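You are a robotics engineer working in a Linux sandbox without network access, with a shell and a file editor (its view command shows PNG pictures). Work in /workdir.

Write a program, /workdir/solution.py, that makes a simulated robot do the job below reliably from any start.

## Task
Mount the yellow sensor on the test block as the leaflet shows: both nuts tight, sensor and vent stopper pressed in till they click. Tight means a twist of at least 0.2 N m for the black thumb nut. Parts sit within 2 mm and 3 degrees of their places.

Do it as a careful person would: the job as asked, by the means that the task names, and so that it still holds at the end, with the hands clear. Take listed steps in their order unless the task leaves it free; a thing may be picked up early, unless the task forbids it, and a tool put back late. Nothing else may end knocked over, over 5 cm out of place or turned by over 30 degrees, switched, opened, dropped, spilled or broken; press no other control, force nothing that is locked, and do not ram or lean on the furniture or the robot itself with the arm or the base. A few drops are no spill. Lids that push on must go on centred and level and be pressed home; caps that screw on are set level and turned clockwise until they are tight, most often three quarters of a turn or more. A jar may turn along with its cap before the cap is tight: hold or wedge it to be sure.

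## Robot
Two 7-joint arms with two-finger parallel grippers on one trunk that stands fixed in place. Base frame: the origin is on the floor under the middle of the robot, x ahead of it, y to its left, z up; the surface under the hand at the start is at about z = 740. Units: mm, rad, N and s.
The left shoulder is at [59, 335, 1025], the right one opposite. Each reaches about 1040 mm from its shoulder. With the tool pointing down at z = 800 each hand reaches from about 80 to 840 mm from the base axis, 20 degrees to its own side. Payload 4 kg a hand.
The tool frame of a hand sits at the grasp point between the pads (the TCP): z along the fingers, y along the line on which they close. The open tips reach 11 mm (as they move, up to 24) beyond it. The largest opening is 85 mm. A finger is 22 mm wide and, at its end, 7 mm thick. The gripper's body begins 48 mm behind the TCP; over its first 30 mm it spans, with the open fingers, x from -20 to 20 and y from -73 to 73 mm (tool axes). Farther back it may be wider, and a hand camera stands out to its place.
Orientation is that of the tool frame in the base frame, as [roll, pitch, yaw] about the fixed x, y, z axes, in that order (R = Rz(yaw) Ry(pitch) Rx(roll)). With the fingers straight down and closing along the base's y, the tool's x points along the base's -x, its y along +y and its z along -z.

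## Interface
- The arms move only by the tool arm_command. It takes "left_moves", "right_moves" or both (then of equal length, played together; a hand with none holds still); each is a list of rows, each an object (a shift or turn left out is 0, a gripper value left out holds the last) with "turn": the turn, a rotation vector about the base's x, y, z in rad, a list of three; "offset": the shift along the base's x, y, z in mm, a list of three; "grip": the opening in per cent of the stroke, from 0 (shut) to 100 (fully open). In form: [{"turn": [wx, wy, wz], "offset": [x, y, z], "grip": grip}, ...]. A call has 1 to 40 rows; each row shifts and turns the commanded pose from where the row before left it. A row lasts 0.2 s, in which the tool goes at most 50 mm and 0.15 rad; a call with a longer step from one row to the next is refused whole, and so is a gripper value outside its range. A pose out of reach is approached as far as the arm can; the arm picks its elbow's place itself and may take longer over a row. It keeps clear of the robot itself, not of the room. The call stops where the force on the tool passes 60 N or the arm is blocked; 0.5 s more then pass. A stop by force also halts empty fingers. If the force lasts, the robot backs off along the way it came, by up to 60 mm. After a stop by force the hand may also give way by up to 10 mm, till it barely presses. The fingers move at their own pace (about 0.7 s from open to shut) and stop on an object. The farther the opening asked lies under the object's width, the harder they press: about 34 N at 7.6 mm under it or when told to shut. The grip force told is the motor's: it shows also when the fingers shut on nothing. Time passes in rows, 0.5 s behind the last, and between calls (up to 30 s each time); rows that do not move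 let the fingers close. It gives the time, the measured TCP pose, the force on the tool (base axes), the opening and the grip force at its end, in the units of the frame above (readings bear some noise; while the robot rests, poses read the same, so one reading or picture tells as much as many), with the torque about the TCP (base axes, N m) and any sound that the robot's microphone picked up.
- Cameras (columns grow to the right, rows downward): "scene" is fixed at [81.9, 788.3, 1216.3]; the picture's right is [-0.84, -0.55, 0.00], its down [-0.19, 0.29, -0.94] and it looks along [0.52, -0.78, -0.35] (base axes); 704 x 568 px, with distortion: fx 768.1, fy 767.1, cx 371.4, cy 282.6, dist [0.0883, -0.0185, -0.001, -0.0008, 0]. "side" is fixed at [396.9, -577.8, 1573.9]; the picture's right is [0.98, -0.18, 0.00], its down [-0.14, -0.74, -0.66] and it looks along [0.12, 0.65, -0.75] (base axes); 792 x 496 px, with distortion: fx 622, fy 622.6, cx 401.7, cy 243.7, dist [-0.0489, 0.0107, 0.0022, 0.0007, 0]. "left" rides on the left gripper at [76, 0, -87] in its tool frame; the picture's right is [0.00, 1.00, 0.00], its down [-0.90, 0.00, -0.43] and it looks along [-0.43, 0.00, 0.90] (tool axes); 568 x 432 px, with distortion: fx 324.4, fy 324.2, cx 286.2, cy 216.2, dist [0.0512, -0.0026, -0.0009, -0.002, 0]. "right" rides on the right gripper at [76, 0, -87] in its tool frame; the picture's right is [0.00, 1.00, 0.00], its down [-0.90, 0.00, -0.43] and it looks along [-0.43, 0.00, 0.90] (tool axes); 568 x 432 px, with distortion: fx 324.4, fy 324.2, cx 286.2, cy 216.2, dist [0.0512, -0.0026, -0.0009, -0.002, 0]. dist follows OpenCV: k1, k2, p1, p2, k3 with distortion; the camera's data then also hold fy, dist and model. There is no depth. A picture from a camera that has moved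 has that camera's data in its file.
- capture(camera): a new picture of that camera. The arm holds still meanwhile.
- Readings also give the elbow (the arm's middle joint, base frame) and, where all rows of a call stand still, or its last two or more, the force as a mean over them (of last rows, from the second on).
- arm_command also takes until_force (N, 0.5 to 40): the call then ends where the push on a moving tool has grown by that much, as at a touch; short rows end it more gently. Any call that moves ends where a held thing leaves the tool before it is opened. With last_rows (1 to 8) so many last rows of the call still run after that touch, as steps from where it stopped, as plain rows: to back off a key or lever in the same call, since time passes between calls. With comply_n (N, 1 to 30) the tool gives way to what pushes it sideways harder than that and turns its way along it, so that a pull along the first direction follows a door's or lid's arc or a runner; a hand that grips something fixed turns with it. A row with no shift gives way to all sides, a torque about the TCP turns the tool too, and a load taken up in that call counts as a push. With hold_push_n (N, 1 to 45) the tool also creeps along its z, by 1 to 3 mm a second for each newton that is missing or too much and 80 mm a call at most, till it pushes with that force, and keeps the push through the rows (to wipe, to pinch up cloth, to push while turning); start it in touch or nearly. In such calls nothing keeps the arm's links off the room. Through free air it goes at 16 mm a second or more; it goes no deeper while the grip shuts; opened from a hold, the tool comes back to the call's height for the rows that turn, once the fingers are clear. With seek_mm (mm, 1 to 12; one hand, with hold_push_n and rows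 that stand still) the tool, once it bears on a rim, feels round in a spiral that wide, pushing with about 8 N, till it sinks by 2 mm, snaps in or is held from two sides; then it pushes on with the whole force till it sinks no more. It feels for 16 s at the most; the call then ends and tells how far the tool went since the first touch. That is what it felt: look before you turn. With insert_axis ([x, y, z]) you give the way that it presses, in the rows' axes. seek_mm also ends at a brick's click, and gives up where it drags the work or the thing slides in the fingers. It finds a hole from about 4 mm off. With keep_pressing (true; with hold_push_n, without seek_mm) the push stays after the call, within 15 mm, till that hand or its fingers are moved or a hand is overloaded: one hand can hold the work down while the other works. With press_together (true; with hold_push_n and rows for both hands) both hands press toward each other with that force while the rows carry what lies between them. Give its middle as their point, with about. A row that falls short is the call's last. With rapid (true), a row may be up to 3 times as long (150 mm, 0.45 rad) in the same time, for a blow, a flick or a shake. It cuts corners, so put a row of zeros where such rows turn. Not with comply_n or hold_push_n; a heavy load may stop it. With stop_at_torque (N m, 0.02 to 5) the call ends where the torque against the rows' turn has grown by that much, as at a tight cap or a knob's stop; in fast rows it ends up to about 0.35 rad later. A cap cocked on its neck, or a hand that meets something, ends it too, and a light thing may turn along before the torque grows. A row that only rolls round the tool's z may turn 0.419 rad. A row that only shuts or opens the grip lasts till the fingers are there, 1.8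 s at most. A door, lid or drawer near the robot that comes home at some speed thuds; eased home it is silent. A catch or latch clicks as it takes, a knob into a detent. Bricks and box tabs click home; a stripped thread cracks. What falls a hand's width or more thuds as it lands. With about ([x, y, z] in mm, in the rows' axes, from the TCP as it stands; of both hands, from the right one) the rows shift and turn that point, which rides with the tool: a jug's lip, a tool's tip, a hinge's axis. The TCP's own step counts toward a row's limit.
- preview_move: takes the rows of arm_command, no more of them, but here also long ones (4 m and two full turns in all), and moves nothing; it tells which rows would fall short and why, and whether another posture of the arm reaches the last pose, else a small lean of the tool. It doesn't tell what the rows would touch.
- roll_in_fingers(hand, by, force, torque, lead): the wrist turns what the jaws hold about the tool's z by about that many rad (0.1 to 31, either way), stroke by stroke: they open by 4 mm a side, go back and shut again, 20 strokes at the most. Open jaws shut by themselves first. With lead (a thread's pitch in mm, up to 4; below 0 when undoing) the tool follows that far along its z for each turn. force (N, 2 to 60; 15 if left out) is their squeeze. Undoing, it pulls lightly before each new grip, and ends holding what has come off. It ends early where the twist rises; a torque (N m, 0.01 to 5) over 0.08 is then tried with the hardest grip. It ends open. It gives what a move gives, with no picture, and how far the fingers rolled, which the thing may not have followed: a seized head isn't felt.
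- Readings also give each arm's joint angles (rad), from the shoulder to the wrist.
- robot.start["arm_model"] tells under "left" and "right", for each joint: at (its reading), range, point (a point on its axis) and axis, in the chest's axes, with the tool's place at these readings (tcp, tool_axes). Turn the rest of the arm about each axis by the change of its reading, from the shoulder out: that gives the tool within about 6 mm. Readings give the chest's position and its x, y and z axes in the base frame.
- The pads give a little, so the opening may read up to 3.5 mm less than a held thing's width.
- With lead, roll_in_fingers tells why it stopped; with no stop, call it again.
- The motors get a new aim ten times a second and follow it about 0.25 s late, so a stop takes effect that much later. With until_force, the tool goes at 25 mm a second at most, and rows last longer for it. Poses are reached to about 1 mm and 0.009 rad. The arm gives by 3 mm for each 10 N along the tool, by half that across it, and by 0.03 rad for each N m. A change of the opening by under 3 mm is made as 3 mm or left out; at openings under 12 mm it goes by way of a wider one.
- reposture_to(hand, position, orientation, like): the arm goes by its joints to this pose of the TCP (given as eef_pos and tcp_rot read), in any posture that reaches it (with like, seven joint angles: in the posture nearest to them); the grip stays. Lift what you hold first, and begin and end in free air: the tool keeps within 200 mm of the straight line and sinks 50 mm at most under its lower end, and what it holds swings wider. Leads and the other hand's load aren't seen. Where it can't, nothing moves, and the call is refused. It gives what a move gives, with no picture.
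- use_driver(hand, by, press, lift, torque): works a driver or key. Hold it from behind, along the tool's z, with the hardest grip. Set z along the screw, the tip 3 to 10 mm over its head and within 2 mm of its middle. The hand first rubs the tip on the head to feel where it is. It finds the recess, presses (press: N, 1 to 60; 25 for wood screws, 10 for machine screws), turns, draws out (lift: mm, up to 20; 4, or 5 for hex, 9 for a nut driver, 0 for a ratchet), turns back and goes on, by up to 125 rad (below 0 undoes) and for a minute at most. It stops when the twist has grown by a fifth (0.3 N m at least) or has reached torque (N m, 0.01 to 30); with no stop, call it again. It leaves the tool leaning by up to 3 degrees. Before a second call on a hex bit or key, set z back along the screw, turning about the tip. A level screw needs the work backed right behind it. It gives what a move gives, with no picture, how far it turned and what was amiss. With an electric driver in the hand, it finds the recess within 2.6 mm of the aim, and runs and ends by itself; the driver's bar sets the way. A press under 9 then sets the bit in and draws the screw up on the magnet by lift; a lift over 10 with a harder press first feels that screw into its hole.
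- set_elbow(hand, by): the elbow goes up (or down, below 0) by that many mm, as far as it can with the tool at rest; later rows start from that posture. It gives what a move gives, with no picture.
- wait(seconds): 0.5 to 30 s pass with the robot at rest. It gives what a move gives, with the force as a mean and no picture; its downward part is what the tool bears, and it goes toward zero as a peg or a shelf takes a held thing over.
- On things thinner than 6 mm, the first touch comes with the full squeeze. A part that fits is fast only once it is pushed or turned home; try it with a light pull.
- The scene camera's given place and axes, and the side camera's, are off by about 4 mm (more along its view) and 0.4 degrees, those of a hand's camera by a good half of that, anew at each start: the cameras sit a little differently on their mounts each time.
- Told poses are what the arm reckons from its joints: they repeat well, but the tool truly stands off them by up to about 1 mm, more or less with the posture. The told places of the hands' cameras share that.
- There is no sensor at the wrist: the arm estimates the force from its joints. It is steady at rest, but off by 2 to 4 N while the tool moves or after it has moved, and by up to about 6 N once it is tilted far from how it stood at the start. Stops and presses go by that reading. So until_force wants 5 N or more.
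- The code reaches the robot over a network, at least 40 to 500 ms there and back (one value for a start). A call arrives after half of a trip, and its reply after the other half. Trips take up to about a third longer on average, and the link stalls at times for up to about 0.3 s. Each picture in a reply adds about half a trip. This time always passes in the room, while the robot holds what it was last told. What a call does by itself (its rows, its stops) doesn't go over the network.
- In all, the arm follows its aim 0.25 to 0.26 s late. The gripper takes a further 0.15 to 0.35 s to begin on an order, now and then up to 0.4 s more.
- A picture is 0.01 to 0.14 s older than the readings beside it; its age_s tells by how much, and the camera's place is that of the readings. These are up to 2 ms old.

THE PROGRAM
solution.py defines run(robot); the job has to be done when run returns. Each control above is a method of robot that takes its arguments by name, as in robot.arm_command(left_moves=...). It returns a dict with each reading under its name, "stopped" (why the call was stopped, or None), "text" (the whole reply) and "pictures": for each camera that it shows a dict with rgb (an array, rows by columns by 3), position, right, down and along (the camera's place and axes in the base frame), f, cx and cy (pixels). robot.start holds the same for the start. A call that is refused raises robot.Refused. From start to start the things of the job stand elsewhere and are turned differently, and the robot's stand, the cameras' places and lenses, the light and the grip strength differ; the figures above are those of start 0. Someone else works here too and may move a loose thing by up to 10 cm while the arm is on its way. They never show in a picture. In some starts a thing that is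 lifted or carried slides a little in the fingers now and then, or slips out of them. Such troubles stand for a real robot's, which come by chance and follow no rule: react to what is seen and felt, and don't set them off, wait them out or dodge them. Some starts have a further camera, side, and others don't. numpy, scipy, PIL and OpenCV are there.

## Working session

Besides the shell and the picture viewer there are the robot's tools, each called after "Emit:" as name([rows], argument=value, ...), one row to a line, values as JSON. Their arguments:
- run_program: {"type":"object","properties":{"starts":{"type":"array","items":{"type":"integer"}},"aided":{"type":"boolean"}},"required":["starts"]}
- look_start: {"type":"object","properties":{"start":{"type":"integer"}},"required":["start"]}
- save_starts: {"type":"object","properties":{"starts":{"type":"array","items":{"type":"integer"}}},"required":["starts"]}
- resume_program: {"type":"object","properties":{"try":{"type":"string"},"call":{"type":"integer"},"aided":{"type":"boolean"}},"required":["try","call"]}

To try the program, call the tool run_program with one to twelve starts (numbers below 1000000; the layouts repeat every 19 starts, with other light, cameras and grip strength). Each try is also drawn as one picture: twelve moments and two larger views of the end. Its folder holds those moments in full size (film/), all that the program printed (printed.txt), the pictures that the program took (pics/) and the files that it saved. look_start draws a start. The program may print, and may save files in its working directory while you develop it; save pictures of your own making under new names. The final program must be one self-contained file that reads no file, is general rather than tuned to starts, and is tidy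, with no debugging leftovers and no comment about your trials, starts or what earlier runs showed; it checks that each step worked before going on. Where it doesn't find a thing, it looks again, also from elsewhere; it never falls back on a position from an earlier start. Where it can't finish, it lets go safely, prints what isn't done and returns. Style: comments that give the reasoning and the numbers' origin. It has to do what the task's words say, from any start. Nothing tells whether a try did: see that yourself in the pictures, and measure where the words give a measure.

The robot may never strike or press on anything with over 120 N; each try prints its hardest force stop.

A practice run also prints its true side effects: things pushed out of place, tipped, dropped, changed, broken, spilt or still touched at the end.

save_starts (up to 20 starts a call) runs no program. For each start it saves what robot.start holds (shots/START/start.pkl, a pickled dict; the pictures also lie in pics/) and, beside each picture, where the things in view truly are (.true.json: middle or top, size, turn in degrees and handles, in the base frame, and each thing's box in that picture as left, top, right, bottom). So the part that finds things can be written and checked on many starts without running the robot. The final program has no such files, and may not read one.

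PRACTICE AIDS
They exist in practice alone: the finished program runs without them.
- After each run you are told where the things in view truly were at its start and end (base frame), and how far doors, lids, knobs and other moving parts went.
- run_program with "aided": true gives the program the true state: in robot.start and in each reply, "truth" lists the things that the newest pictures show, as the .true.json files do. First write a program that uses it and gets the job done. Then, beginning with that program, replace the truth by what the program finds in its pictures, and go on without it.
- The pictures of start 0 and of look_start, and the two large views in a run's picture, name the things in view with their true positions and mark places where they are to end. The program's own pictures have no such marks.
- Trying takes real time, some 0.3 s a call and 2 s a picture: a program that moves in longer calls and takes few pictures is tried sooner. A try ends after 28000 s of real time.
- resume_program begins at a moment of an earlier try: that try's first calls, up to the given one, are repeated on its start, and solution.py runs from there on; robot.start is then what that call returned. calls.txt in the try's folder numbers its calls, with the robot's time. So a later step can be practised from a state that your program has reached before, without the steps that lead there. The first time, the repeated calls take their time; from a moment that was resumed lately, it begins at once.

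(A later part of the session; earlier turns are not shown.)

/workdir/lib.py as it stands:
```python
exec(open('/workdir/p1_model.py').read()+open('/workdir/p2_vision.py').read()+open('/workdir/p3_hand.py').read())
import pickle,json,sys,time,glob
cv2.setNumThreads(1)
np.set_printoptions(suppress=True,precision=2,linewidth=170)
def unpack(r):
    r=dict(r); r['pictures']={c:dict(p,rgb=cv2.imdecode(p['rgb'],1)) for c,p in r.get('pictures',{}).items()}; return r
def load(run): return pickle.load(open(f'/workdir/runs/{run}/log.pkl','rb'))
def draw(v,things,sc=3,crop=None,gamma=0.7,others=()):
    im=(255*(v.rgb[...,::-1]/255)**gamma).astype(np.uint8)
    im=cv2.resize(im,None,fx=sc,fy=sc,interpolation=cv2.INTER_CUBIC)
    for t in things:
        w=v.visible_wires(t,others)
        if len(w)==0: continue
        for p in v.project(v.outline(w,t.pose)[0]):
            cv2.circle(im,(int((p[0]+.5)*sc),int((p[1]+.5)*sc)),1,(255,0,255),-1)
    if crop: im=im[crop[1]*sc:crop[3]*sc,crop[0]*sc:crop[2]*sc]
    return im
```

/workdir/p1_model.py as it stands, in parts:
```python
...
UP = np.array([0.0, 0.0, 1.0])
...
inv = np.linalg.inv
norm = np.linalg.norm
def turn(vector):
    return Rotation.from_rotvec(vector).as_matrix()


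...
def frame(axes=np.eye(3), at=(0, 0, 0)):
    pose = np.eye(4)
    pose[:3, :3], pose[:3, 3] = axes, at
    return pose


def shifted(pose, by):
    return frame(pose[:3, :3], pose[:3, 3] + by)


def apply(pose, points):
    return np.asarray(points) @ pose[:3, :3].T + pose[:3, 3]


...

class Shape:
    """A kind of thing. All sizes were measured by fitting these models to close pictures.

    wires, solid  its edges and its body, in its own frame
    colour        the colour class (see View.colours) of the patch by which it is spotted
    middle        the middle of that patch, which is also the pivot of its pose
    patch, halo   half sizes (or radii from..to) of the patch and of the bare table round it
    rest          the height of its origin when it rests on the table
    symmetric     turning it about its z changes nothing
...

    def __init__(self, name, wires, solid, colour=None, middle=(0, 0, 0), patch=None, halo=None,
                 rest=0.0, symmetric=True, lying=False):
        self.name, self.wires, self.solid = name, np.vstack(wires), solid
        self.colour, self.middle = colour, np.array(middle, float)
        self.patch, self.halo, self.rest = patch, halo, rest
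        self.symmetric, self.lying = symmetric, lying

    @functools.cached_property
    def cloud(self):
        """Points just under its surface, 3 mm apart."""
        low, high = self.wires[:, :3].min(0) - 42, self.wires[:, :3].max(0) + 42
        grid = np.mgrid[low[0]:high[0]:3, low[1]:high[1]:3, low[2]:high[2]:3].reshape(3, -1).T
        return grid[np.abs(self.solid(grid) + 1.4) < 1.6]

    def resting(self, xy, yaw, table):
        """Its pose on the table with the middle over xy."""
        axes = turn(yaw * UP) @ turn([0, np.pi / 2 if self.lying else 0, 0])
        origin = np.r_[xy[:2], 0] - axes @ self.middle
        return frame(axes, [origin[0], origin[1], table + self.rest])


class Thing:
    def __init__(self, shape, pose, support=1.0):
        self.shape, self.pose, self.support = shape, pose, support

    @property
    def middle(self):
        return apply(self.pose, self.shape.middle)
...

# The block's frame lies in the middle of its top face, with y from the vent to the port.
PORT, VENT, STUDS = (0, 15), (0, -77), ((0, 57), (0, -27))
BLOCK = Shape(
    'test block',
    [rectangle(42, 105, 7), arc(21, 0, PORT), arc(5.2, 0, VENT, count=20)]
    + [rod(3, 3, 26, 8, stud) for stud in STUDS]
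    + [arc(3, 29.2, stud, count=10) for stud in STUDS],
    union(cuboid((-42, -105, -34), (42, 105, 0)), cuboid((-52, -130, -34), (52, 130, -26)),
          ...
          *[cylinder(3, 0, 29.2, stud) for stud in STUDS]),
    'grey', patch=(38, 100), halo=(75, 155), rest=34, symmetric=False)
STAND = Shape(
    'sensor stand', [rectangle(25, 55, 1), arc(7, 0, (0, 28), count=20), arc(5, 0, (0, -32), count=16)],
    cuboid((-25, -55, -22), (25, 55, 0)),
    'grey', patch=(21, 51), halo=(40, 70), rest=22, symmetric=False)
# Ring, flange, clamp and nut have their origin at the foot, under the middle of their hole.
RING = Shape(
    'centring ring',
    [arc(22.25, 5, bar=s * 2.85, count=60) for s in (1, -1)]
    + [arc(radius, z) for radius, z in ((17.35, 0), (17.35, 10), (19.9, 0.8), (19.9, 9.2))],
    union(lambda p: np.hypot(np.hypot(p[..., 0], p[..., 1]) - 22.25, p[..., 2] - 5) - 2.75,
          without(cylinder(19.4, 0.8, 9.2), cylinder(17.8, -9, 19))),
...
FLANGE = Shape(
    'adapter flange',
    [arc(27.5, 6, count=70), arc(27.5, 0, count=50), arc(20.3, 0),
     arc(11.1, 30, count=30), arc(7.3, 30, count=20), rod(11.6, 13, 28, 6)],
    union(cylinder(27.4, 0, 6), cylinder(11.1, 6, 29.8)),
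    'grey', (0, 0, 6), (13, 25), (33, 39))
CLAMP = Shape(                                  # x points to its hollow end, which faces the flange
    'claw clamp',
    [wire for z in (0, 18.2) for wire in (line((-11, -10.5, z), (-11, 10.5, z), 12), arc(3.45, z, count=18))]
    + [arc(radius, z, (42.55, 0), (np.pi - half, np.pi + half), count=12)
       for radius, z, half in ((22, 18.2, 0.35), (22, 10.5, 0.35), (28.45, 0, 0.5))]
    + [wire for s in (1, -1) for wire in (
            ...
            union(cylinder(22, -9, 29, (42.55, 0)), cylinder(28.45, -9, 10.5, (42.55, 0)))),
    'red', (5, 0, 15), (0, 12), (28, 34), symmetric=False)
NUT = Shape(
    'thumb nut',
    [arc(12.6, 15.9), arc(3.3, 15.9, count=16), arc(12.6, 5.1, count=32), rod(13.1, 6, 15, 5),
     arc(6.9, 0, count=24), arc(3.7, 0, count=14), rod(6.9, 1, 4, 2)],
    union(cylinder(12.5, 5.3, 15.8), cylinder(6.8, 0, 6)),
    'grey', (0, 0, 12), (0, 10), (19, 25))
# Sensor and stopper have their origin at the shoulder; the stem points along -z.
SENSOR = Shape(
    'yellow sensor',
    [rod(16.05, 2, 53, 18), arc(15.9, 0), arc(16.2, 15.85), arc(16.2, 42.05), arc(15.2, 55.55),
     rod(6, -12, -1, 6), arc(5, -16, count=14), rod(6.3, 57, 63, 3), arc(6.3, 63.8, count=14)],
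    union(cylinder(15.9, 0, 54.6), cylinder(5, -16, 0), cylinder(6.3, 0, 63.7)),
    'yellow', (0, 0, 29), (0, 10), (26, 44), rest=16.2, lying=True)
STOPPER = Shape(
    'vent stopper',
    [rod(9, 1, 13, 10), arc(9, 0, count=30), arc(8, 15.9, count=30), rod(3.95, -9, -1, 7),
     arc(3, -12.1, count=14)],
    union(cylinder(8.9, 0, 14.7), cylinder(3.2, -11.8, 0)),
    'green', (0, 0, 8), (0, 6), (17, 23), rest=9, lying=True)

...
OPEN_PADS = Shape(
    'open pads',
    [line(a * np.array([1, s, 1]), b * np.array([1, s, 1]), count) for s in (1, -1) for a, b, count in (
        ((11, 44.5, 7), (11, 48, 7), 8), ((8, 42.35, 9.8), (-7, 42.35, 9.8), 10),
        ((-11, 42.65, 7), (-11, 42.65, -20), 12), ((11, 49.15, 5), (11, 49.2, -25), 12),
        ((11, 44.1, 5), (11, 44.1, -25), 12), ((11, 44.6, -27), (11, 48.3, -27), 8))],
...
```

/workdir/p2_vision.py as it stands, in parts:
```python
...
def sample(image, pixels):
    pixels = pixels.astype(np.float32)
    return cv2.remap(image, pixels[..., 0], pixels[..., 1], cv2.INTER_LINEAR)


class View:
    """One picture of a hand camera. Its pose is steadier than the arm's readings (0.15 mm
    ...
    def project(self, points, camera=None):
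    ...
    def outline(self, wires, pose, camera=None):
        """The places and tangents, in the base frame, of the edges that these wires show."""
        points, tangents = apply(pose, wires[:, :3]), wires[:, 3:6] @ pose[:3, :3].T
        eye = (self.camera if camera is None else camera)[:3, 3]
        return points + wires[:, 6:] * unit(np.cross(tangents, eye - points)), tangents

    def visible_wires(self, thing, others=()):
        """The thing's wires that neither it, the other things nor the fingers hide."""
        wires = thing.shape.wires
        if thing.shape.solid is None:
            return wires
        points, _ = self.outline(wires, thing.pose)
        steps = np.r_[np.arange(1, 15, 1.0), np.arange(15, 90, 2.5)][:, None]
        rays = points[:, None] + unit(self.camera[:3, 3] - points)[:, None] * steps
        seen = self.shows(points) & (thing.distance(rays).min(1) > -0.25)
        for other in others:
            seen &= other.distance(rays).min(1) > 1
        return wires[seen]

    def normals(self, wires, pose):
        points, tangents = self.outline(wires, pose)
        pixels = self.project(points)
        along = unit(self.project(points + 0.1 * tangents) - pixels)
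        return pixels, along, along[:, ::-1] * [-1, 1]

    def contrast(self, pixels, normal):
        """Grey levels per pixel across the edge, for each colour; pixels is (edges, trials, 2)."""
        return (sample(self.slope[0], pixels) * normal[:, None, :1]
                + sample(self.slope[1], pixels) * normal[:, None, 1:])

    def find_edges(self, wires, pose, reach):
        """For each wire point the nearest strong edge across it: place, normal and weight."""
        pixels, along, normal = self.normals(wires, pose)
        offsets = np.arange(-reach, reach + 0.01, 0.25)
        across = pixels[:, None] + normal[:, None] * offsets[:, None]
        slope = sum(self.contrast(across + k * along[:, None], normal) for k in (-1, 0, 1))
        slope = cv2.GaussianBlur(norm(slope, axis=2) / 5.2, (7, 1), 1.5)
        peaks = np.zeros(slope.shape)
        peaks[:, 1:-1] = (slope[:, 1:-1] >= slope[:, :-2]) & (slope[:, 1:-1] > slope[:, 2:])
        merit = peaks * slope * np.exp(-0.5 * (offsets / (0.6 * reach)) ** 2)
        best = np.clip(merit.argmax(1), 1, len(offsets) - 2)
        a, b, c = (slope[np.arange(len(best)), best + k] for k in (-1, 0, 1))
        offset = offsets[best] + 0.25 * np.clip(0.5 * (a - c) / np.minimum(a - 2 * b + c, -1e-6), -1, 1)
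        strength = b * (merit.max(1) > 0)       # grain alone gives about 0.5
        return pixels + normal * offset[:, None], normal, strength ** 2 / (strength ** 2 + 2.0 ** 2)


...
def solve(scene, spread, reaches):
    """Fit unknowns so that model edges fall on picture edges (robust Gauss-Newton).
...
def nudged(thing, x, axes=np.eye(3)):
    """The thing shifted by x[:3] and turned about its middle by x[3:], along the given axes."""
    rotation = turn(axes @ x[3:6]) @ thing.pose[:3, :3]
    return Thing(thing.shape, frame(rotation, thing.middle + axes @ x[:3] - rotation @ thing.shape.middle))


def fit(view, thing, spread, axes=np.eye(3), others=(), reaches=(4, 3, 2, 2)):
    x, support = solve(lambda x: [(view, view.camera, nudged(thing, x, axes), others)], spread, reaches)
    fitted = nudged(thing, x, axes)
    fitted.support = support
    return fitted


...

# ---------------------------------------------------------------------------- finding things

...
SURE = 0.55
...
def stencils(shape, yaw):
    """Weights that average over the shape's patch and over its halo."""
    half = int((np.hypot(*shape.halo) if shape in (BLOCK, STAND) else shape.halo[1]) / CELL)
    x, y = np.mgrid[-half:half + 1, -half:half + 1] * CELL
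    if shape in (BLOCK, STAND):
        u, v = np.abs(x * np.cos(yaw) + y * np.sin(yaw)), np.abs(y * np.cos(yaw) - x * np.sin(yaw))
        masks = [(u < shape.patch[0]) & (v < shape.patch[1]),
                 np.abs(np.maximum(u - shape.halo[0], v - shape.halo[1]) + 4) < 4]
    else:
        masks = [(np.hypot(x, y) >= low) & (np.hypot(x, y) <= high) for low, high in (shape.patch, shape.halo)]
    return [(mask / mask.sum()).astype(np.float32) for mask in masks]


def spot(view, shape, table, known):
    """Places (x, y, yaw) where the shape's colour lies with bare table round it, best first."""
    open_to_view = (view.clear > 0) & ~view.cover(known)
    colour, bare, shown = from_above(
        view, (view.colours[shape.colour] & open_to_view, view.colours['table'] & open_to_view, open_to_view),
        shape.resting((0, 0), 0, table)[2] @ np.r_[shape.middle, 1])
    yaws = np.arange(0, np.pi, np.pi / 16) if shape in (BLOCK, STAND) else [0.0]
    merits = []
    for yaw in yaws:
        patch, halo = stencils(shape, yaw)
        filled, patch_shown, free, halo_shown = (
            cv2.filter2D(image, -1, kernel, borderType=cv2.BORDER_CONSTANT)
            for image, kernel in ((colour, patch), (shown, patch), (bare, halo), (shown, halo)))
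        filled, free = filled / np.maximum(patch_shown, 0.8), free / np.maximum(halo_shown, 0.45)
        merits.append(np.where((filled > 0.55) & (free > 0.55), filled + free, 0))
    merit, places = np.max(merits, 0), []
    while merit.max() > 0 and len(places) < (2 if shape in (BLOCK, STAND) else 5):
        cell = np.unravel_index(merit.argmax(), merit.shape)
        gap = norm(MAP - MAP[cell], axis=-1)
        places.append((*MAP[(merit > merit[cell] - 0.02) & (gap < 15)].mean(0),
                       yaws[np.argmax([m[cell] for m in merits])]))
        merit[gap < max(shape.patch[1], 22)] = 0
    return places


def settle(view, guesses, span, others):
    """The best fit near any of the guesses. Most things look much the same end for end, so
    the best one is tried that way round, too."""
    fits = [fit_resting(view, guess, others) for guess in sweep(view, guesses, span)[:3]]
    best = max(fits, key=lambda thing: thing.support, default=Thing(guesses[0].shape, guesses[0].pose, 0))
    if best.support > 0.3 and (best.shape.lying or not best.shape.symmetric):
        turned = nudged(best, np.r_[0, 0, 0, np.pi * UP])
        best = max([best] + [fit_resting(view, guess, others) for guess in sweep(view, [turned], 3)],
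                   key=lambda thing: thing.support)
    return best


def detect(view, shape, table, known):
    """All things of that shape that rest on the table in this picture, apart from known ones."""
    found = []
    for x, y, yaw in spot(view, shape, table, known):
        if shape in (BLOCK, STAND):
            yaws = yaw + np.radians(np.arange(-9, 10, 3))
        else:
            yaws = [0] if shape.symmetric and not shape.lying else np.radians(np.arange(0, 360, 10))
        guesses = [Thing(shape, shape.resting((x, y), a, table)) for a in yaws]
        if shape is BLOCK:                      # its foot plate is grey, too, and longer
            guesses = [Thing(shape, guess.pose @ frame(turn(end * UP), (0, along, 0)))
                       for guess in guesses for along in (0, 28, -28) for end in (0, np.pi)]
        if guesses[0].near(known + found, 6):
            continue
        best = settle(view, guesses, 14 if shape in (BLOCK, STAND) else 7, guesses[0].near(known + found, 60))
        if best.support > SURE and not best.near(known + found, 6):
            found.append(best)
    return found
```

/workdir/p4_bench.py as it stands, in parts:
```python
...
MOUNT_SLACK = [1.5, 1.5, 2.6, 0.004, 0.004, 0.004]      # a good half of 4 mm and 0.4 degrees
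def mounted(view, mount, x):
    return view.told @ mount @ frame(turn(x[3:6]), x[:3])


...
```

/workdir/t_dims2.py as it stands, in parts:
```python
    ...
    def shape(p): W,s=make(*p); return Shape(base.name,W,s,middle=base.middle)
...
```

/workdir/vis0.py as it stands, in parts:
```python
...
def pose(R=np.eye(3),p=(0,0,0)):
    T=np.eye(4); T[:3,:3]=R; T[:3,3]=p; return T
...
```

```bash
cd /workdir && cat > t_cal4.py <<'EOF'
exec(open('lib.py').read()); exec(open('p4_bench.py').read())
RUNS=['015_start0','015_start1','015_start2']+[f'016_start{k}' for k in range(3,13)]+[f'020_start{k}' for k in (16,)]
for run in RUNS:
    L=load(run); caps=[(n,k['camera']) for n,(name,k,r) in enumerate(L) if name=='capture'][:14]
    print(run,[t['centre'] for r in L[:40] for t in r[2].get('truth',[]) if 'stand' in t['name']][:1],end=' ')
    for h in ('left','right'):
        V=[View(unpack(L[n][2])['pictures'][h],L[n-1][2][h+'_width'],np.eye(4)) for n,c in caps if c==h][:3]
        res=[]; t=time.time()
        for m in itertools.product((0,-3,3),(0,-3,3),(0,-5,5)):
            m0=frame(at=m); x,s=solve(lambda x:[(v,mounted(v,m0,x),Thing(OPEN_PADS,v.tool),()) for v in V],MOUNT_SLACK,(8,6,4,2)); res.append((s,np.r_[x[:3]+m,x[3:]]))
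        s,x=max(res,key=lambda r:r[0])
        print('|',h[0],round(res[0][0],2),round(s,2),sum(r[0]>s-.02 for r in res),x[:3].round(1),round(time.time()-t,1),end=' ')
    print()
EOF
python3 t_cal4.py
```

```text
015_start0 [[770.0, 240.0, 751.0]] | l 0.94 0.94 6 [-0.3  1.4  4.3] 1.4 | r 0.95 0.95 4 [-0.4  3.1  1.3] 1.3 
015_start1 [[770.0, 190.0, 751.0]] | l 0.96 0.96 7 [-0.5  1.5  3. ] 1.2 | r 0.95 0.95 7 [-1.3 -1.6 -3. ] 1.3 
015_start2 [[720.0, 90.0, 751.0]] | l 0.95 0.95 6 [-0.3  0.3  0.9] 1.1 | r 0.93 0.93 6 [-0.7 -0.2  1.6] 0.9 
016_start3 [[720.0, 240.0, 751.0]] | l 0.96 0.96 4 [-1.1  1.2  1.4] 1.0 | r 0.96 0.96 4 [ 0.4  2.4 -2.1] 1.0 
016_start4 [[720.0, 190.0, 751.0]] | l 0.27 0.95 5 [ 3.6  1.1 -0.7] 1.1 | r 0.29 0.92 4 [-3.3 -0.4  1.6] 1.0 
016_start5 [[770.0, 140.0, 751.0]] | l 0.35 0.94 6 [ 1.7 -0.  -4.3] 1.0 | r 0.94 0.94 6 [ 1.  -0.4 -0.2] 1.0 
016_start6 [[770.0, 90.0, 751.0]] | l 0.96 0.96 6 [-0.3 -1.1  0.3] 1.0 | r 0.94 0.94 7 [-0.5  1.4 -0.7] 1.0 
016_start7 [[720.0, -10.0, 751.0]] | l 0.51 0.95 3 [ 1.1 -2.8 -0.7] 1.0 | r 0.96 0.96 7 [-0.7 -1.6 -2. ] 0.9 
016_start8 [[720.0, 40.0, 751.0]] | l 0.93 0.94 6 [-0.4 -0.2 -3.4] 1.0 | r 0.96 0.96 5 [1.6 2.2 0.4] 1.0 
016_start9 [[720.0, 140.0, 751.0]] | l 0.96 0.96 6 [ 0.7 -1.1 -1.6] 1.0 | r 0.42 0.95 5 [-2.8 -0.4 -0.2] 1.0 
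016_start10 [[693.0, 216.0, 751.0]] | l 0.46 0.94 5 [-2.4  0.6  5.1] 1.0 | r 0.53 0.96 7 [ 2.  -2.4 -0.9] 1.0 
016_start11 [[720.0, 140.0, 751.0]] | l 0.52 0.97 4 [ 1.2  2.3 -7.3] 1.1 | r 0.46 0.95 3 [1.6 1.3 5.6] 1.2 
016_start12 [[720.0, 190.0, 751.0]] | l 0.96 0.96 5 [ 0.5 -0.2 -3.2] 1.3 | r 0.41 0.92 4 [ 0.5 -2.3 -4.2] 1.2 
020_start16 [[720.0, 190.0, 751.0]] | l 0.96 0.96 5 [-0.1 -0.8 -0.5] 1.1 | r 0.95 0.95 6 [-0.  -0.6 -0.4] 1.1 
```

```bash
cd /workdir && cat > t_drop0.py <<'EOF'
exec(open('lib.py').read())
import pickle
ims=[]
for run in [f'020_start{k}' for k in (1,3,4,8,10,16)]:
    L=load(run); D=pickle.load(open(f'runs/{run}/drops.pkl','rb'))
    for d in D:
        row=[]
        for n,h in d['close']:
            v=View(unpack(L[n][2])['pictures'][h],85,d['mounts'][h])
            c=v.project(np.array(d['truth']['centre'],float)).astype(int); c=np.clip(c,[55,55],[568-55,432-55])
            row.append((255*(v.rgb[c[1]-55:c[1]+55,c[0]-55:c[0]+55,::-1]/255)**.6).astype(np.uint8))
        im=np.hstack(row); cv2.putText(im,f"{len(ims)} s{run[9:]} {d['name'][-5:]} {d['truth']['tilt']}",(2,10),0,.38,(255,255,0),1); ims.append(im)
while len(ims)%5: ims.append(0*ims[0])
cv2.imwrite('v/drops.png',cv2.resize(np.vstack([np.hstack(ims[k:k+5]) for k in range(0,len(ims),5)]),None,fx=1.3,fy=1.3,interpolation=cv2.INTER_CUBIC))
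EOF
python3 t_drop0.py
```

```text
(no output)
```

View /workdir/v/drops.png

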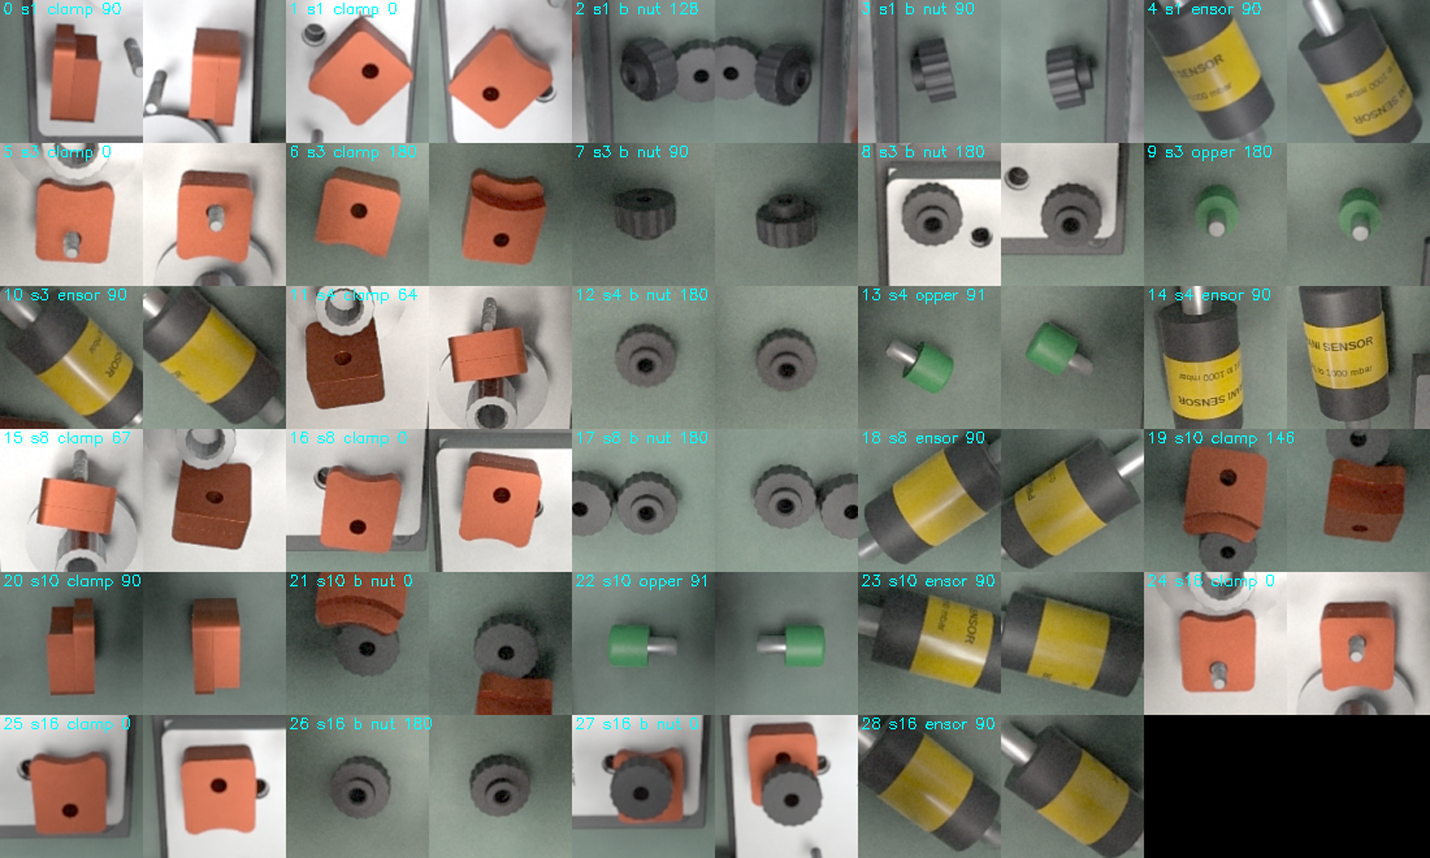

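```bash
cd /workdir && mkdir -p old2 && cp p*.py dev.py old2/ && cat t_det0.py | head -40 && sed -n 1,60p t_dims2.py | cut -c1-200 | grep -nE "def |exec|^M" 
```

```text
exec(open('p1_model.py').read()+open('p2_vision.py').read())
import pickle,json,sys,time
cv2.setNumThreads(1)
np.set_printoptions(suppress=True,linewidth=170)
N={'centring ring':RING,'adapter flange':FLANGE,'claw clamp':CLAMP,'black thumb nut':NUT,'yellow sensor':SENSOR,'vent stopper':STOPPER,'sensor stand':STAND}
for s in map(int,sys.argv[1:]):
    st=pickle.load(open(f'shots/{s}/start.pkl','rb'))
    for h in ('left','right'):
        t0=time.time()
        v=View(st['pictures'][h],85,np.eye(4)); known=[]
        tr=json.load(open(f'shots/{s}/pics/000_{h}.true.json'))['things']
        out=[];ok=0
        for sh in (BLOCK,STAND,SENSOR,RING,FLANGE,CLAMP,STOPPER,NUT):
            f=detect(v,sh,TABLE,known); known+=f
            for t in f:
                c=[a for a in tr if N.get(a['name']) is sh and norm(a['centre'][:2]-t.middle[:2])<15]
                ax=t.pose[:3,2 if sh.lying else 0]; yaw=np.degrees(np.arctan2(ax[1],ax[0]))
                if sh is BLOCK: out.append(f'B{yaw:.0f}/{t.support:.2f}')
                elif c:
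                    c[0]['ok']=1; ok+=1
                    d=(yaw-c[0]['yaw']+180*(sh is not CLAMP))%360-180
                    if sh in(CLAMP,SENSOR,STOPPER) and abs(d)>15: out.append(f"yaw-{sh.name.split()[1]}{d:.0f}")
                else: out.append(f'FALSE-{sh.name.split()[1]}{t.middle[:2].round()}{t.support:.2f}')
        out+=['-'+a['name'].split()[-1] for a in tr if 'ok' not in a and a['name'] in N and v.shows(np.array(a['centre'])+np.array([[25,0,0],[-25,0,0],[0,25,0],[0,-25,0]])).all()]
        print(s,h[0],f'{time.time()-t0:.0f}s',ok,' '.join(out))
1:exec(open('lib.py').read())
2:def slab(low, high, corner):
4:    def d(p):
8:def clamp(back=11,hw=15,H=18,L=10.7,hole=3.5,apex=20.6,R=22,front=22.5,c=3,fapex=14.3,FR=28.3):
19:def nut(R=12.8,top=15.7,under=5.3,hole=3.2,hub=7,bore=4,R2=12.8,R3=12.8,ht=16,z0=0):
21:def flange(R=27.5,T=6,hub=11.4,H=30,bore=7.3,R0=27.5,rec=20,hr=11.4):
23:def ring(core=22.5,rho=2.8,inner=17.4,outer=19.4,hi=5,ho=4.3):
25:def stopper(R=8.9,R0=8.9,R1=7.9,H=16,stem=3.9,tip=3.2,L=12):
27:def sensor(R=16.1,R0=16,a=15.8,b=41.8,R1=15.2,H=55.6,stem=5.9,tip=5,L=16,con=6.5,top=63.7):
29:M={'clamp':(clamp,CLAMP),'nut':(nut,NUT),'flange':(flange,FLANGE),'ring':(ring,RING),'stopper':(stopper,STOPPER),'sensor':(sensor,SENSOR)}
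30:def mkview(o): return View(dict(o['pic'],rgb=cv2.imdecode(o['pic']['rgb'],1)),o['opening'],o['mount'])
31:def slide(o):
35:def observations(key,kinds=('hand','table')):
42:    def shape(p): W,s=make(*p); return Shape(base.name,W,s,middle=base.middle)
```

```bash
cd /workdir && python3 - <<'EOF'
s=open('p1_model.py').read()
a=s.index('class Shape:'); b=s.index('# The block\'s frame lies')
s=s[:a]+'''Way = collections.namedtuple('Way', 'axes handlings')


class Shape:
    """A kind of thing. All sizes were measured by fitting these models to close pictures.

    wires, solid  its edges and its body, in its own frame
    colour        the colour class (see View.classify) of the patch by which it is spotted
    middle        the middle of that patch, which is also the pivot of its pose
    patch, halo   half sizes (or radii from..to) of the patch and of the bare table round it
    ways          how it can rest: its roll and pitch in degrees, and how often it then has to be
                  picked up and put down to get it the first way, in which the parts are laid out
    symmetric     turning it about its z changes nothing
    """

    def __init__(self, name, wires, solid, colour=None, middle=(0, 0, 0), patch=None, halo=None,
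                 ways=((0, 0, 0),), symmetric=True):
        self.name, self.wires, self.solid = name, np.vstack(wires), solid
        self.colour, self.middle, self.patch, self.halo = colour, np.array(middle, float), patch, halo
        self.ways = [Way(turn(np.radians([roll, pitch, 0])), handlings) for roll, pitch, handlings in ways]
        self.symmetric, self.lying = symmetric, ways[0][1] == 90

    @functools.cached_property
    def cloud(self):
        """Points just under its surface, 3 mm apart."""
        low, high = self.wires[:, :3].min(0) - 42, self.wires[:, :3].max(0) + 42
        grid = np.mgrid[low[0]:high[0]:3, low[1]:high[1]:3, low[2]:high[2]:3].reshape(3, -1).T
        return grid[np.abs(self.solid(grid) + 1.4) < 1.6]

    def depth(self, up):
        """How far it reaches under its origin when that direction of its own frame is up."""
        bars = np.abs(self.wires[:, 6]) * norm(np.cross(self.wires[:, 3:6], up), axis=1)
        return HEIGHTS.get(self) or (bars - self.wires[:, :3] @ up).max()

    def yaws(self, way, count):
        """So many yaws round the circle, or just one if they all look alike."""
        return np.arange(1 if self.symmetric and abs(way.axes[2, 2]) > 0.99 else count) * 2 * np.pi / count

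    def resting(self, xy, yaw, level, way=None):
        """The thing at rest on that level, with its middle over xy."""
        axes = turn(yaw * UP) @ (way or self.ways[0]).axes
        origin = xy[:2] - (axes @ self.middle)[:2]
        return Thing(self, frame(axes, [*origin, level + self.depth(axes[2])]))


class Thing:
    def __init__(self, shape, pose, support=1.0):
        self.shape, self.pose, self.support = shape, pose, support

    @property
    def middle(self):
        return apply(self.pose, self.shape.middle)

    @property
    def cloud(self):
        return apply(self.pose, self.shape.cloud)

    @property
    def up(self):
        """The direction, in its own frame, that points up."""
        return self.pose[2, :3]

    @property
    def bottom(self):
        return self.pose[2, 3] - self.shape.depth(self.up)

    @property
    def way(self):
        """The way of resting that it comes nearest to."""
        return max(self.shape.ways, key=lambda way: way.axes[2] @ self.up)

    def distance(self, points):
        return self.shape.solid(apply(inv(self.pose), points))

    def near(self, things, gap):
        """Those of the other things that come within about that gap of its middle."""
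        return [thing for thing in things if thing is not self and thing.distance(self.middle) < gap]


'''+s[b:]
s=s.replace("halo=(75, 155), rest=34, symmetric=False)","halo=(75, 155), symmetric=False)")
s=s.replace("halo=(40, 70), rest=22, symmetric=False)\n","halo=(40, 70), symmetric=False)\nHEIGHTS = {BLOCK: 34.0, STAND: 22.0}            # their wires follow the top face only\n")
s=s.replace("'grey', (0, 0, 6), (13, 25), (33, 39))","'grey', (0, 0, 6), (13, 25), (33, 39),\n    ((0, 0, 0), (0, 35, 0.5), (0, 124, 1), (0, 180, 2)))    # let go at 35 degrees, it rights itself")
s=s.replace("'red', (5, 0, 15), (0, 12), (28, 34), symmetric=False)","'red', (5, 0, 12), (0, 12), (28, 34),\n    ((0, 0, 0), (0, -90, 1), (0, 65, 1), (0, 180, 2), (90, 0, 2), (-90, 0, 2)), symmetric=False)")
s=s.replace("'grey', (0, 0, 12), (0, 10), (19, 25))","'grey', (0, 0, 12), (0, 10), (19, 25), ((0, 0, 0), (0, 42, 1), (0, 90, 1), (0, 180, 2)))")
s=s.replace("(26, 44), rest=16.2, lying=True)","(26, 44), ((0, 90, 0),))")
s=s.replace("(17, 23), rest=9, lying=True)","(17, 23), ((0, 90, 0), (0, 180, 1)))")
open('p1_model.py','w').write(s)

s=open('p2_vision.py').read()
a=s.index('    def contrast(self'); b=s.index('    def find_edges')
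s=s[:a]+'''    @functools.cached_property
    def edges(self):
        """For 8 directions, how much like an edge (0 to 255) it looks within a pixel of each place."""
        slopes = [norm(self.slope[0] * np.float32(np.cos(a)) + self.slope[1] * np.float32(np.sin(a)), axis=2)
                  for a in np.arange(8) * np.pi / 8]
        return np.array([cv2.dilate((255 * slope / (slope + 8)).astype(np.uint8), None) for slope in slopes])

    def evidence(self, thing, spans, shares, others):
        """What `edges` says of each visible wire point (rows), shifted by shares of spans (columns)."""
        wires = self.visible_wires(thing, others)
        points, _ = self.outline(wires, thing.pose)
        pixels, _, normal = self.normals(wires, thing.pose)
        rates = np.stack([self.project(points + span / 2) - self.project(points - span / 2) for span in spans], -1)
        places = ((pixels[..., None] + 0.5).astype(np.float32) + rates.astype(np.float32) @ shares.T).astype(np.int32)
        direction = np.round(np.arctan2(normal[:, 1:], normal[:, :1]) * 8 / np.pi).astype(np.int32) % 8
        _, height, width = self.edges.shape
        return self.edges.take((direction * height + places[:, 1].clip(0, height - 1)) * width
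                               + places[:, 0].clip(0, width - 1))

'''+s[b:]
s=s.replace('''        slope = sum(self.contrast(across + k * along[:, None], normal) for k in (-1, 0, 1))
''','''        slope = sum(sample(self.slope[axis], across + k * along[:, None]) * normal[:, None, axis:axis + 1]
                    for axis in (0, 1) for k in (-1, 0, 1))
''')
s=s.replace('''        points, _ = self.outline(wires, thing.pose)
        steps = np.r_[np.arange(1, 15, 1.0)''','''        points, _ = self.outline(wires, thing.pose)
        steps = np.r_[np.arange(1, 15, 1.0)''')
a=s.index('def fit(view'); b=s.index('# ---------------------------------------------------------------------------- finding things')
s=s[:a]+'''def fit(views, thing, spread, axes=np.eye(3), others=(), reaches=(4, 3, 2, 2)):
    x, support = solve(lambda x: [(view, view.camera, nudged(thing, x, axes), others) for view in views],
                       spread, reaches)
    return Thing(thing.shape, nudged(thing, x, axes).pose, support)


def best_of(things):
    return max(things, key=lambda thing: thing.support)


def sweep(views, guesses, spans, others=()):
    """Slide each guess to and fro by the spans (vectors), in steps of two pixels, to where it
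    matches best. Returns them with the best first."""
    middle = guesses[0].middle
    moves = [max(norm(view.project(middle + span) - view.project(middle)) for view in views) for span in spans]
    shares = np.array(list(itertools.product(*[np.linspace(-1, 1, 2 * int(min(move, 40) / 2) + 3) for move in moves])),
                      np.float32)
    ranked = []
    for guess in guesses:
        evidence = np.vstack([view.evidence(guess, spans, shares, others) for view in views])
        merit = evidence.sum(0) / (255 * (len(evidence) + 10))  # a few points alone prove little
        ranked.append(Thing(guess.shape, shifted(guess.pose, shares[merit.argmax()] @ spans), merit.max()))
    return sorted(ranked, key=lambda thing: -thing.support)


'''+s[b:]
s=s.replace("        shape.resting((0, 0), 0, table)[2] @ np.r_[shape.middle, 1])","        shape.resting(np.zeros(2), 0, table).middle[2])")
a=s.index('def settle(view')
s=s[:a]+'''def settle(view, guesses, span, others):
    """The best fit near any of the guesses, which keep their height and tilt. Most things look
    much the same end for end, so the best one is tried that way round, too."""
    def refined(guesses, span):
        return [fit([view], guess, [5, 5, 0.1, 0.001, 0.001, 0.2], others=others)
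                for guess in sweep([view], guesses, span * np.eye(3)[:2])[:3]]

    best = best_of(refined(guesses, span))
    if best.support > 0.3 and len(best.shape.yaws(best.way, 2)) > 1:
        best = best_of([best] + refined([nudged(best, np.r_[0, 0, 0, np.pi * UP])], 3))
    return best


def detect(view, shape, table, known):
    """All things of that shape that are laid out on the table in this picture, apart from known ones."""
    found = []
    for *place, yaw in spot(view, shape, table, known):
        yaws = yaw + np.radians(np.arange(-9, 10, 3)) if shape in HEIGHTS else shape.yaws(shape.ways[0], 36)
        guesses = [shape.resting(np.array(place), a, table) for a in yaws]
        if shape is BLOCK:                      # its foot plate is grey, too, and longer
            guesses = [Thing(shape, guess.pose @ frame(turn(end * UP), (0, along, 0)))
                       for guess in guesses for along in (0, 28, -28) for end in (0, np.pi)]
        if guesses[0].near(known + found, 6):
            continue
        best = settle(view, guesses, 14 if shape in HEIGHTS else 7, guesses[0].near(known + found, 60))
        if best.support > SURE and not best.near(known + found, 6):
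            found.append(best)
    return found
'''
s=s.replace("shape in (BLOCK, STAND)","shape in HEIGHTS")
open('p2_vision.py','w').write(s)
EOF
grep -n "fit_resting\|contrast" p2_vision.py; time python3 t_det0.py 0 1 2 3 4 5 6 7 8 9 10 11 12 13 14 15 16 17 18 2>&1 | cut -c1-130
```

```text
0 l 4s 7 B-1/0.64
0 r 5s 8 B0/0.83
1 l 5s 5 B0/0.79 FALSE-stand[767. 189.]0.92 yaw-sensor-90 -stopper
1 r 5s 5 B-0/0.88
2 l 4s 4 B0/0.80 B93/0.57
2 r 4s 4 
3 l 6s 6 
3 r 5s 6 
4 l 5s 6 B0/0.86 yaw-clamp178
4 r 4s 4 B-0/0.73
5 l 5s 5 B0/0.80 FALSE-stand[769. 141.]0.95 FALSE-clamp[700. 465.]0.57
5 r 4s 4 B0/0.78 FALSE-stand[765. 135.]0.86
6 l 5s 5 B-0/0.85
6 r 5s 6 B0/0.82
7 l 5s 5 yaw-clamp90 FALSE-clamp[660. 316.]0.58 -nut
7 r 5s 6 B0/0.84
8 l 5s 5 B0/0.73
8 r 4s 7 B-0/0.84 FALSE-nut[828. 104.]0.69
9 l 6s 8 B-0/0.80
9 r 4s 6 B0/0.81
10 l 6s 8 B0/0.67 FALSE-stand[695. 218.]0.89
10 r 5s 7 B0/0.82 FALSE-stand[695. 215.]0.95
11 l 5s 6 B0/0.65 yaw-sensor179
11 r 5s 5 B-180/0.64
12 l 5s 4 B0/0.82 FALSE-stand[720. 191.]0.93 yaw-sensor-89 -stopper
12 r 4s 0 
13 l 6s 5 
13 r 6s 5 
14 l 6s 6 B-0/0.80
14 r 5s 4 B-0/0.65
15 l 5s 5 B0/0.81 FALSE-stand[719. 189.]0.94 -ring
15 r 5s 6 B-0/0.84
16 l 5s 5 FALSE-stand[722. 188.]0.93
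16 r 4s 5 B0/0.80 FALSE-stand[717. 193.]0.91
17 l 4s 7 B0/0.81 FALSE-stand[813. 194.]0.95
17 r 5s 7 B-180/0.60
18 l 5s 8 B-0/0.78 FALSE-stand[766. 190.]0.94 yaw-stopper-180
18 r 5s 7 B180/0.67
real	3m8.768s
user	3m5.661s
sys	0m0.975s
```

```bash
cd /workdir && sed "s#open('p1_model.py')#open('old2/p1_model.py')#; s#open('p2_vision.py')#open('old2/p2_vision.py')#" t_det0.py > t_det0_old.py && (python3 t_det0_old.py 0 1 2 3 4 5 6 7 8 > /tmp/a.txt & python3 t_det0_old.py 9 10 11 12 13 14 15 16 17 18 > /tmp/b.txt; wait); cat /tmp/a.txt /tmp/b.txt | sed 's/FALSE-stand[^ ]* *[^ ]*//' | cut -c1-100 | paste - - 
```

```text
0 l 6s 7 B-1/0.64	0 r 5s 8 B0/0.83
1 l 6s 5 B0/0.79  yaw-sensor-90 -stopper	1 r 5s 5 B-0/0.88
2 l 5s 4 B0/0.80 B93/0.57	2 r 7s 4 
3 l 7s 6 	3 r 8s 6 
4 l 6s 5 B0/0.86 yaw-stopper-35	4 r 4s 4 B-0/0.73
5 l 6s 5 B0/0.80 	5 r 5s 4 B0/0.78 
6 l 6s 5 B-0/0.85	6 r 5s 6 B0/0.82
7 l 7s 4 FALSE-clamp[659. 316.]0.58 -nut	7 r 6s 6 B0/0.84
8 l 5s 5 B0/0.73	8 r 3s 7 B-0/0.84 FALSE-nut[828. 104.]0.68
9 l 6s 8 B-0/0.80	9 r 4s 6 B0/0.81
10 l 6s 8 B0/0.67 	10 r 5s 7 B0/0.82 
11 l 6s 5 B0/0.65	11 r 6s 5 B-180/0.63
12 l 5s 4 B0/0.82  yaw-sensor-89 -stopper	12 r 4s 0 
13 l 6s 5 	13 r 5s 5 
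14 l 6s 6 B-0/0.80	14 r 5s 4 B-0/0.65
15 l 5s 5 B0/0.81  -ring	15 r 4s 6 B-0/0.84
16 l 4s 5 	16 r 6s 5 B0/0.80 
17 l 7s 7 B0/0.81  FALSE-clamp[668. 519.]0.60	17 r 6s 7 
18 l 5s 8 B-0/0.78  yaw-stopper174	18 r 4s 7 
```

```bash
cd /workdir && cat >> p2_vision.py <<'EOF'


def recognise(views, shape, point, things):
    """The pose of a thing that lies in any way near the point, from two close pictures. It may
    lean on something, so the best guesses are also tried a little turned, three times over."""
    guesses = [Thing(shape, frame(axes, point - axes @ shape.middle))
               for way in shape.ways for axes in [turn(yaw * UP) @ way.axes for yaw in shape.yaws(way, 24)]]
    ranked = sweep(views, guesses, 15 * np.eye(3))
    chance, fits = np.random.default_rng(0), []
    for way in shape.ways:
        pool = [guess for guess in ranked if guess.way is way][:4]
        for scatter in (0.25, 0.15, 0.08):
            turned = [nudged(guess, np.r_[0, 0, 0, chance.normal(0, scatter, 3)]) for guess in pool for _ in range(6)]
            pool = sweep(views, pool + turned, 4 * np.eye(3), things)[:4]
        fits += [fit(views, guess, [2, 2, 2, 0.1, 0.1, 0.1], others=things) for guess in pool[:2]]
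    return fits
EOF
cat > t_drop1.py <<'EOF'
exec(open('lib.py').read())
import pickle
SH={s.name:s for s in (RING,FLANGE,CLAMP,NUT,SENSOR,STOPPER,STAND)}
CEN={RING: (0, 0, 5), FLANGE: (0, 0, 15), CLAMP: (5.75, 0, 9), NUT: (0, 0, 8), SENSOR: (0, 0, 24), STOPPER: (0, 0, 2)}
MS=[1.5, 1.5, 2.6, 0.004, 0.004, 0.004]
def padmount(L,h):
    caps=[(n,k['camera']) for n,(name,k,r) in enumerate(L) if name=='capture'][:14]
    V=[View(unpack(L[n][2])['pictures'][h],85,np.eye(4)) for n,c in caps if c==h][:3]; res=[]
    for m in itertools.product((0,-3,3),(0,-3,3),(0,-5,5)):
        m0=frame(at=m); x,s=solve(lambda x:[(v,v.told@m0@frame(turn(x[3:]),x[:3]),Thing(OPEN_PADS,v.tool),()) for v in V],MS,(8,6,4,2)); res.append((s,m0@frame(turn(x[3:]),x[:3])))
    return max(res,key=lambda r:r[0])[1]
def drops(runs):
    for run in runs:
        L=load(run); D=pickle.load(open(f'runs/{run}/drops.pkl','rb'))
        if run in ('020_start4','020_start10'):
            m=padmount(L,'left')
            for d in D: d['mounts']['left']=m
        for d in D:
            h=d['close'][0][1]; blk=d['blocks'].get(h,d['blocks']['right'])
            d['fixed']=[Thing(BLOCK,blk)]+[Thing(SH[n],blk@p) for n,p in d['mounted'] if n in SH]
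            d['things']=d['fixed']+[Thing(SH[n],p) for n,p in d['loose']]
            d['run']=run; d['shape']=SH[d['name']]; d['L']=L
            d['views']=[View(unpack(L[n][2])['pictures'][h],85,d['mounts'][h]) for n,h in d['close']]
            yield d
RUNS=[f'020_start{k}' for k in (1,3,4,8,10,16)]
if __name__=='__main__':
  rng=np.random.default_rng(1)
  for d in drops([r for r in RUNS if r[9:] in sys.argv[1:]]):
    t0=time.time(); c=np.array(d['truth']['centre'],float); sh=d['shape']
    p=c+rng.normal(0,5,3); near=[t for t in d['things'] if t.distance(p)<45]
    F=sorted(recognise(d['views'],sh,p,near),key=lambda t:-t.support)
    def f(t): return f"{t.support:.2f} t{np.degrees(np.arccos(t.up[2])):.0f} e{norm(apply(t.pose,CEN[sh])-c):.1f} n{sum(len(v.visible_wires(t,near)) for v in d['views'])}"
    rest=[t for t in F if norm(t.middle-F[0].middle)>2 or t.up@F[0].up<.97]
    print(d['run'][9:],d['name'][-5:],d['truth']['tilt'],'|',f(F[0]),'|',*[f(t)+';' for t in rest[:2]],f'{time.time()-t0:.0f}s')
EOF
(python3 t_drop1.py 1 3 4 > /tmp/a.txt 2>&1 & python3 t_drop1.py 8 10 16 > /tmp/b.txt 2>&1; wait); cat /tmp/a.txt /tmp/b.txt
```

```text
1 clamp 90 | 0.85 t90 e1.1 n246 | 0.74 t89 e2.5 n254; 0.74 t89 e2.5 n254; 14s
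1 clamp 0 | 0.92 t0 e1.1 n213 | 0.64 t180 e1.1 n222; 0.63 t179 e1.1 n241; 17s
1 b nut 128 | 0.57 t54 e4.7 n168 | 0.56 t53 e4.7 n167; 0.41 t14 e4.7 n148; 5s
1 b nut 90 | 0.72 t90 e1.8 n207 | 0.41 t28 e9.7 n152; 0.39 t31 e9.2 n152; 6s
1 ensor 90 | 0.69 t90 e1.6 n335 | 2s
3 clamp 0 | 0.91 t0 e0.7 n180 | 0.75 t176 e1.3 n172; 0.75 t176 e1.2 n172; 13s
3 clamp 180 | 0.82 t179 e1.4 n273 | 0.50 t20 e3.9 n247; 0.49 t14 e4.4 n244; 9s
3 b nut 90 | 0.66 t90 e1.1 n197 | 0.66 t90 e1.1 n197; 0.49 t30 e2.2 n173; 4s
3 b nut 180 | 0.73 t178 e1.2 n210 | 0.67 t1 e3.9 n166; 0.67 t1 e3.9 n165; 5s
3 opper 180 | 0.75 t179 e0.7 n162 | 0.42 t152 e2.7 n162; 0.40 t155 e2.0 n166; 2s
3 ensor 90 | 0.72 t90 e1.0 n339 | 2s
4 clamp 64 | 0.87 t65 e1.6 n208 | 0.66 t118 e1.7 n271; 0.66 t118 e1.7 n271; 12s
4 b nut 180 | 0.70 t180 e1.5 n210 | 0.68 t1 e4.3 n166; 0.67 t1 e4.3 n166; 2s
4 opper 91 | 0.62 t92 e1.9 n180 | 0.37 t166 e7.3 n160; 0.35 t166 e7.2 n161; 1s
4 ensor 90 | 0.76 t90 e2.5 n335 | 1s
8 clamp 67 | 0.88 t67 e1.8 n205 | 0.65 t120 e3.2 n258; 0.61 t113 e1.8 n240; 14s
8 clamp 0 | 0.89 t1 e1.9 n220 | 0.69 t178 e2.1 n223; 0.69 t178 e2.2 n223; 15s
8 b nut 180 | 0.73 t179 e2.1 n210 | 0.67 t0 e4.8 n166; 0.66 t0 e4.8 n166; 3s
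8 ensor 90 | 0.71 t90 e1.0 n341 | 0.71 t90 e1.0 n342; 2s
10 clamp 146 | 0.60 t163 e6.2 n228 | 0.57 t16 e6.7 n245; 0.56 t16 e6.7 n244; 9s
10 clamp 90 | 0.82 t89 e0.8 n243 | 0.74 t89 e1.8 n227; 0.74 t89 e1.8 n227; 11s
10 b nut 0 | 0.67 t1 e1.5 n106 | 0.46 t173 e7.5 n85; 0.43 t172 e8.1 n85; 3s
10 opper 91 | 0.59 t89 e1.2 n211 | 0.58 t89 e1.2 n210; 0.38 t174 e7.6 n164; 2s
10 ensor 90 | 0.71 t90 e1.9 n323 | 2s
16 clamp 0 | 0.88 t0 e1.3 n170 | 0.70 t175 e1.9 n168; 0.56 t96 e7.8 n194; 12s
16 clamp 0 | 0.89 t0 e1.1 n214 | 0.66 t179 e1.0 n217; 0.66 t178 e0.9 n228; 11s
16 b nut 180 | 0.70 t180 e1.2 n210 | 0.66 t1 e4.0 n166; 0.65 t0 e4.0 n165; 3s
16 b nut 0 | 0.79 t2 e1.9 n165 | 0.53 t96 e24.3 n199; 0.53 t96 e24.3 n199; 3s
16 ensor 90 | 0.70 t90 e1.6 n339 | 0.69 t90 e1.6 n339; 2s
```

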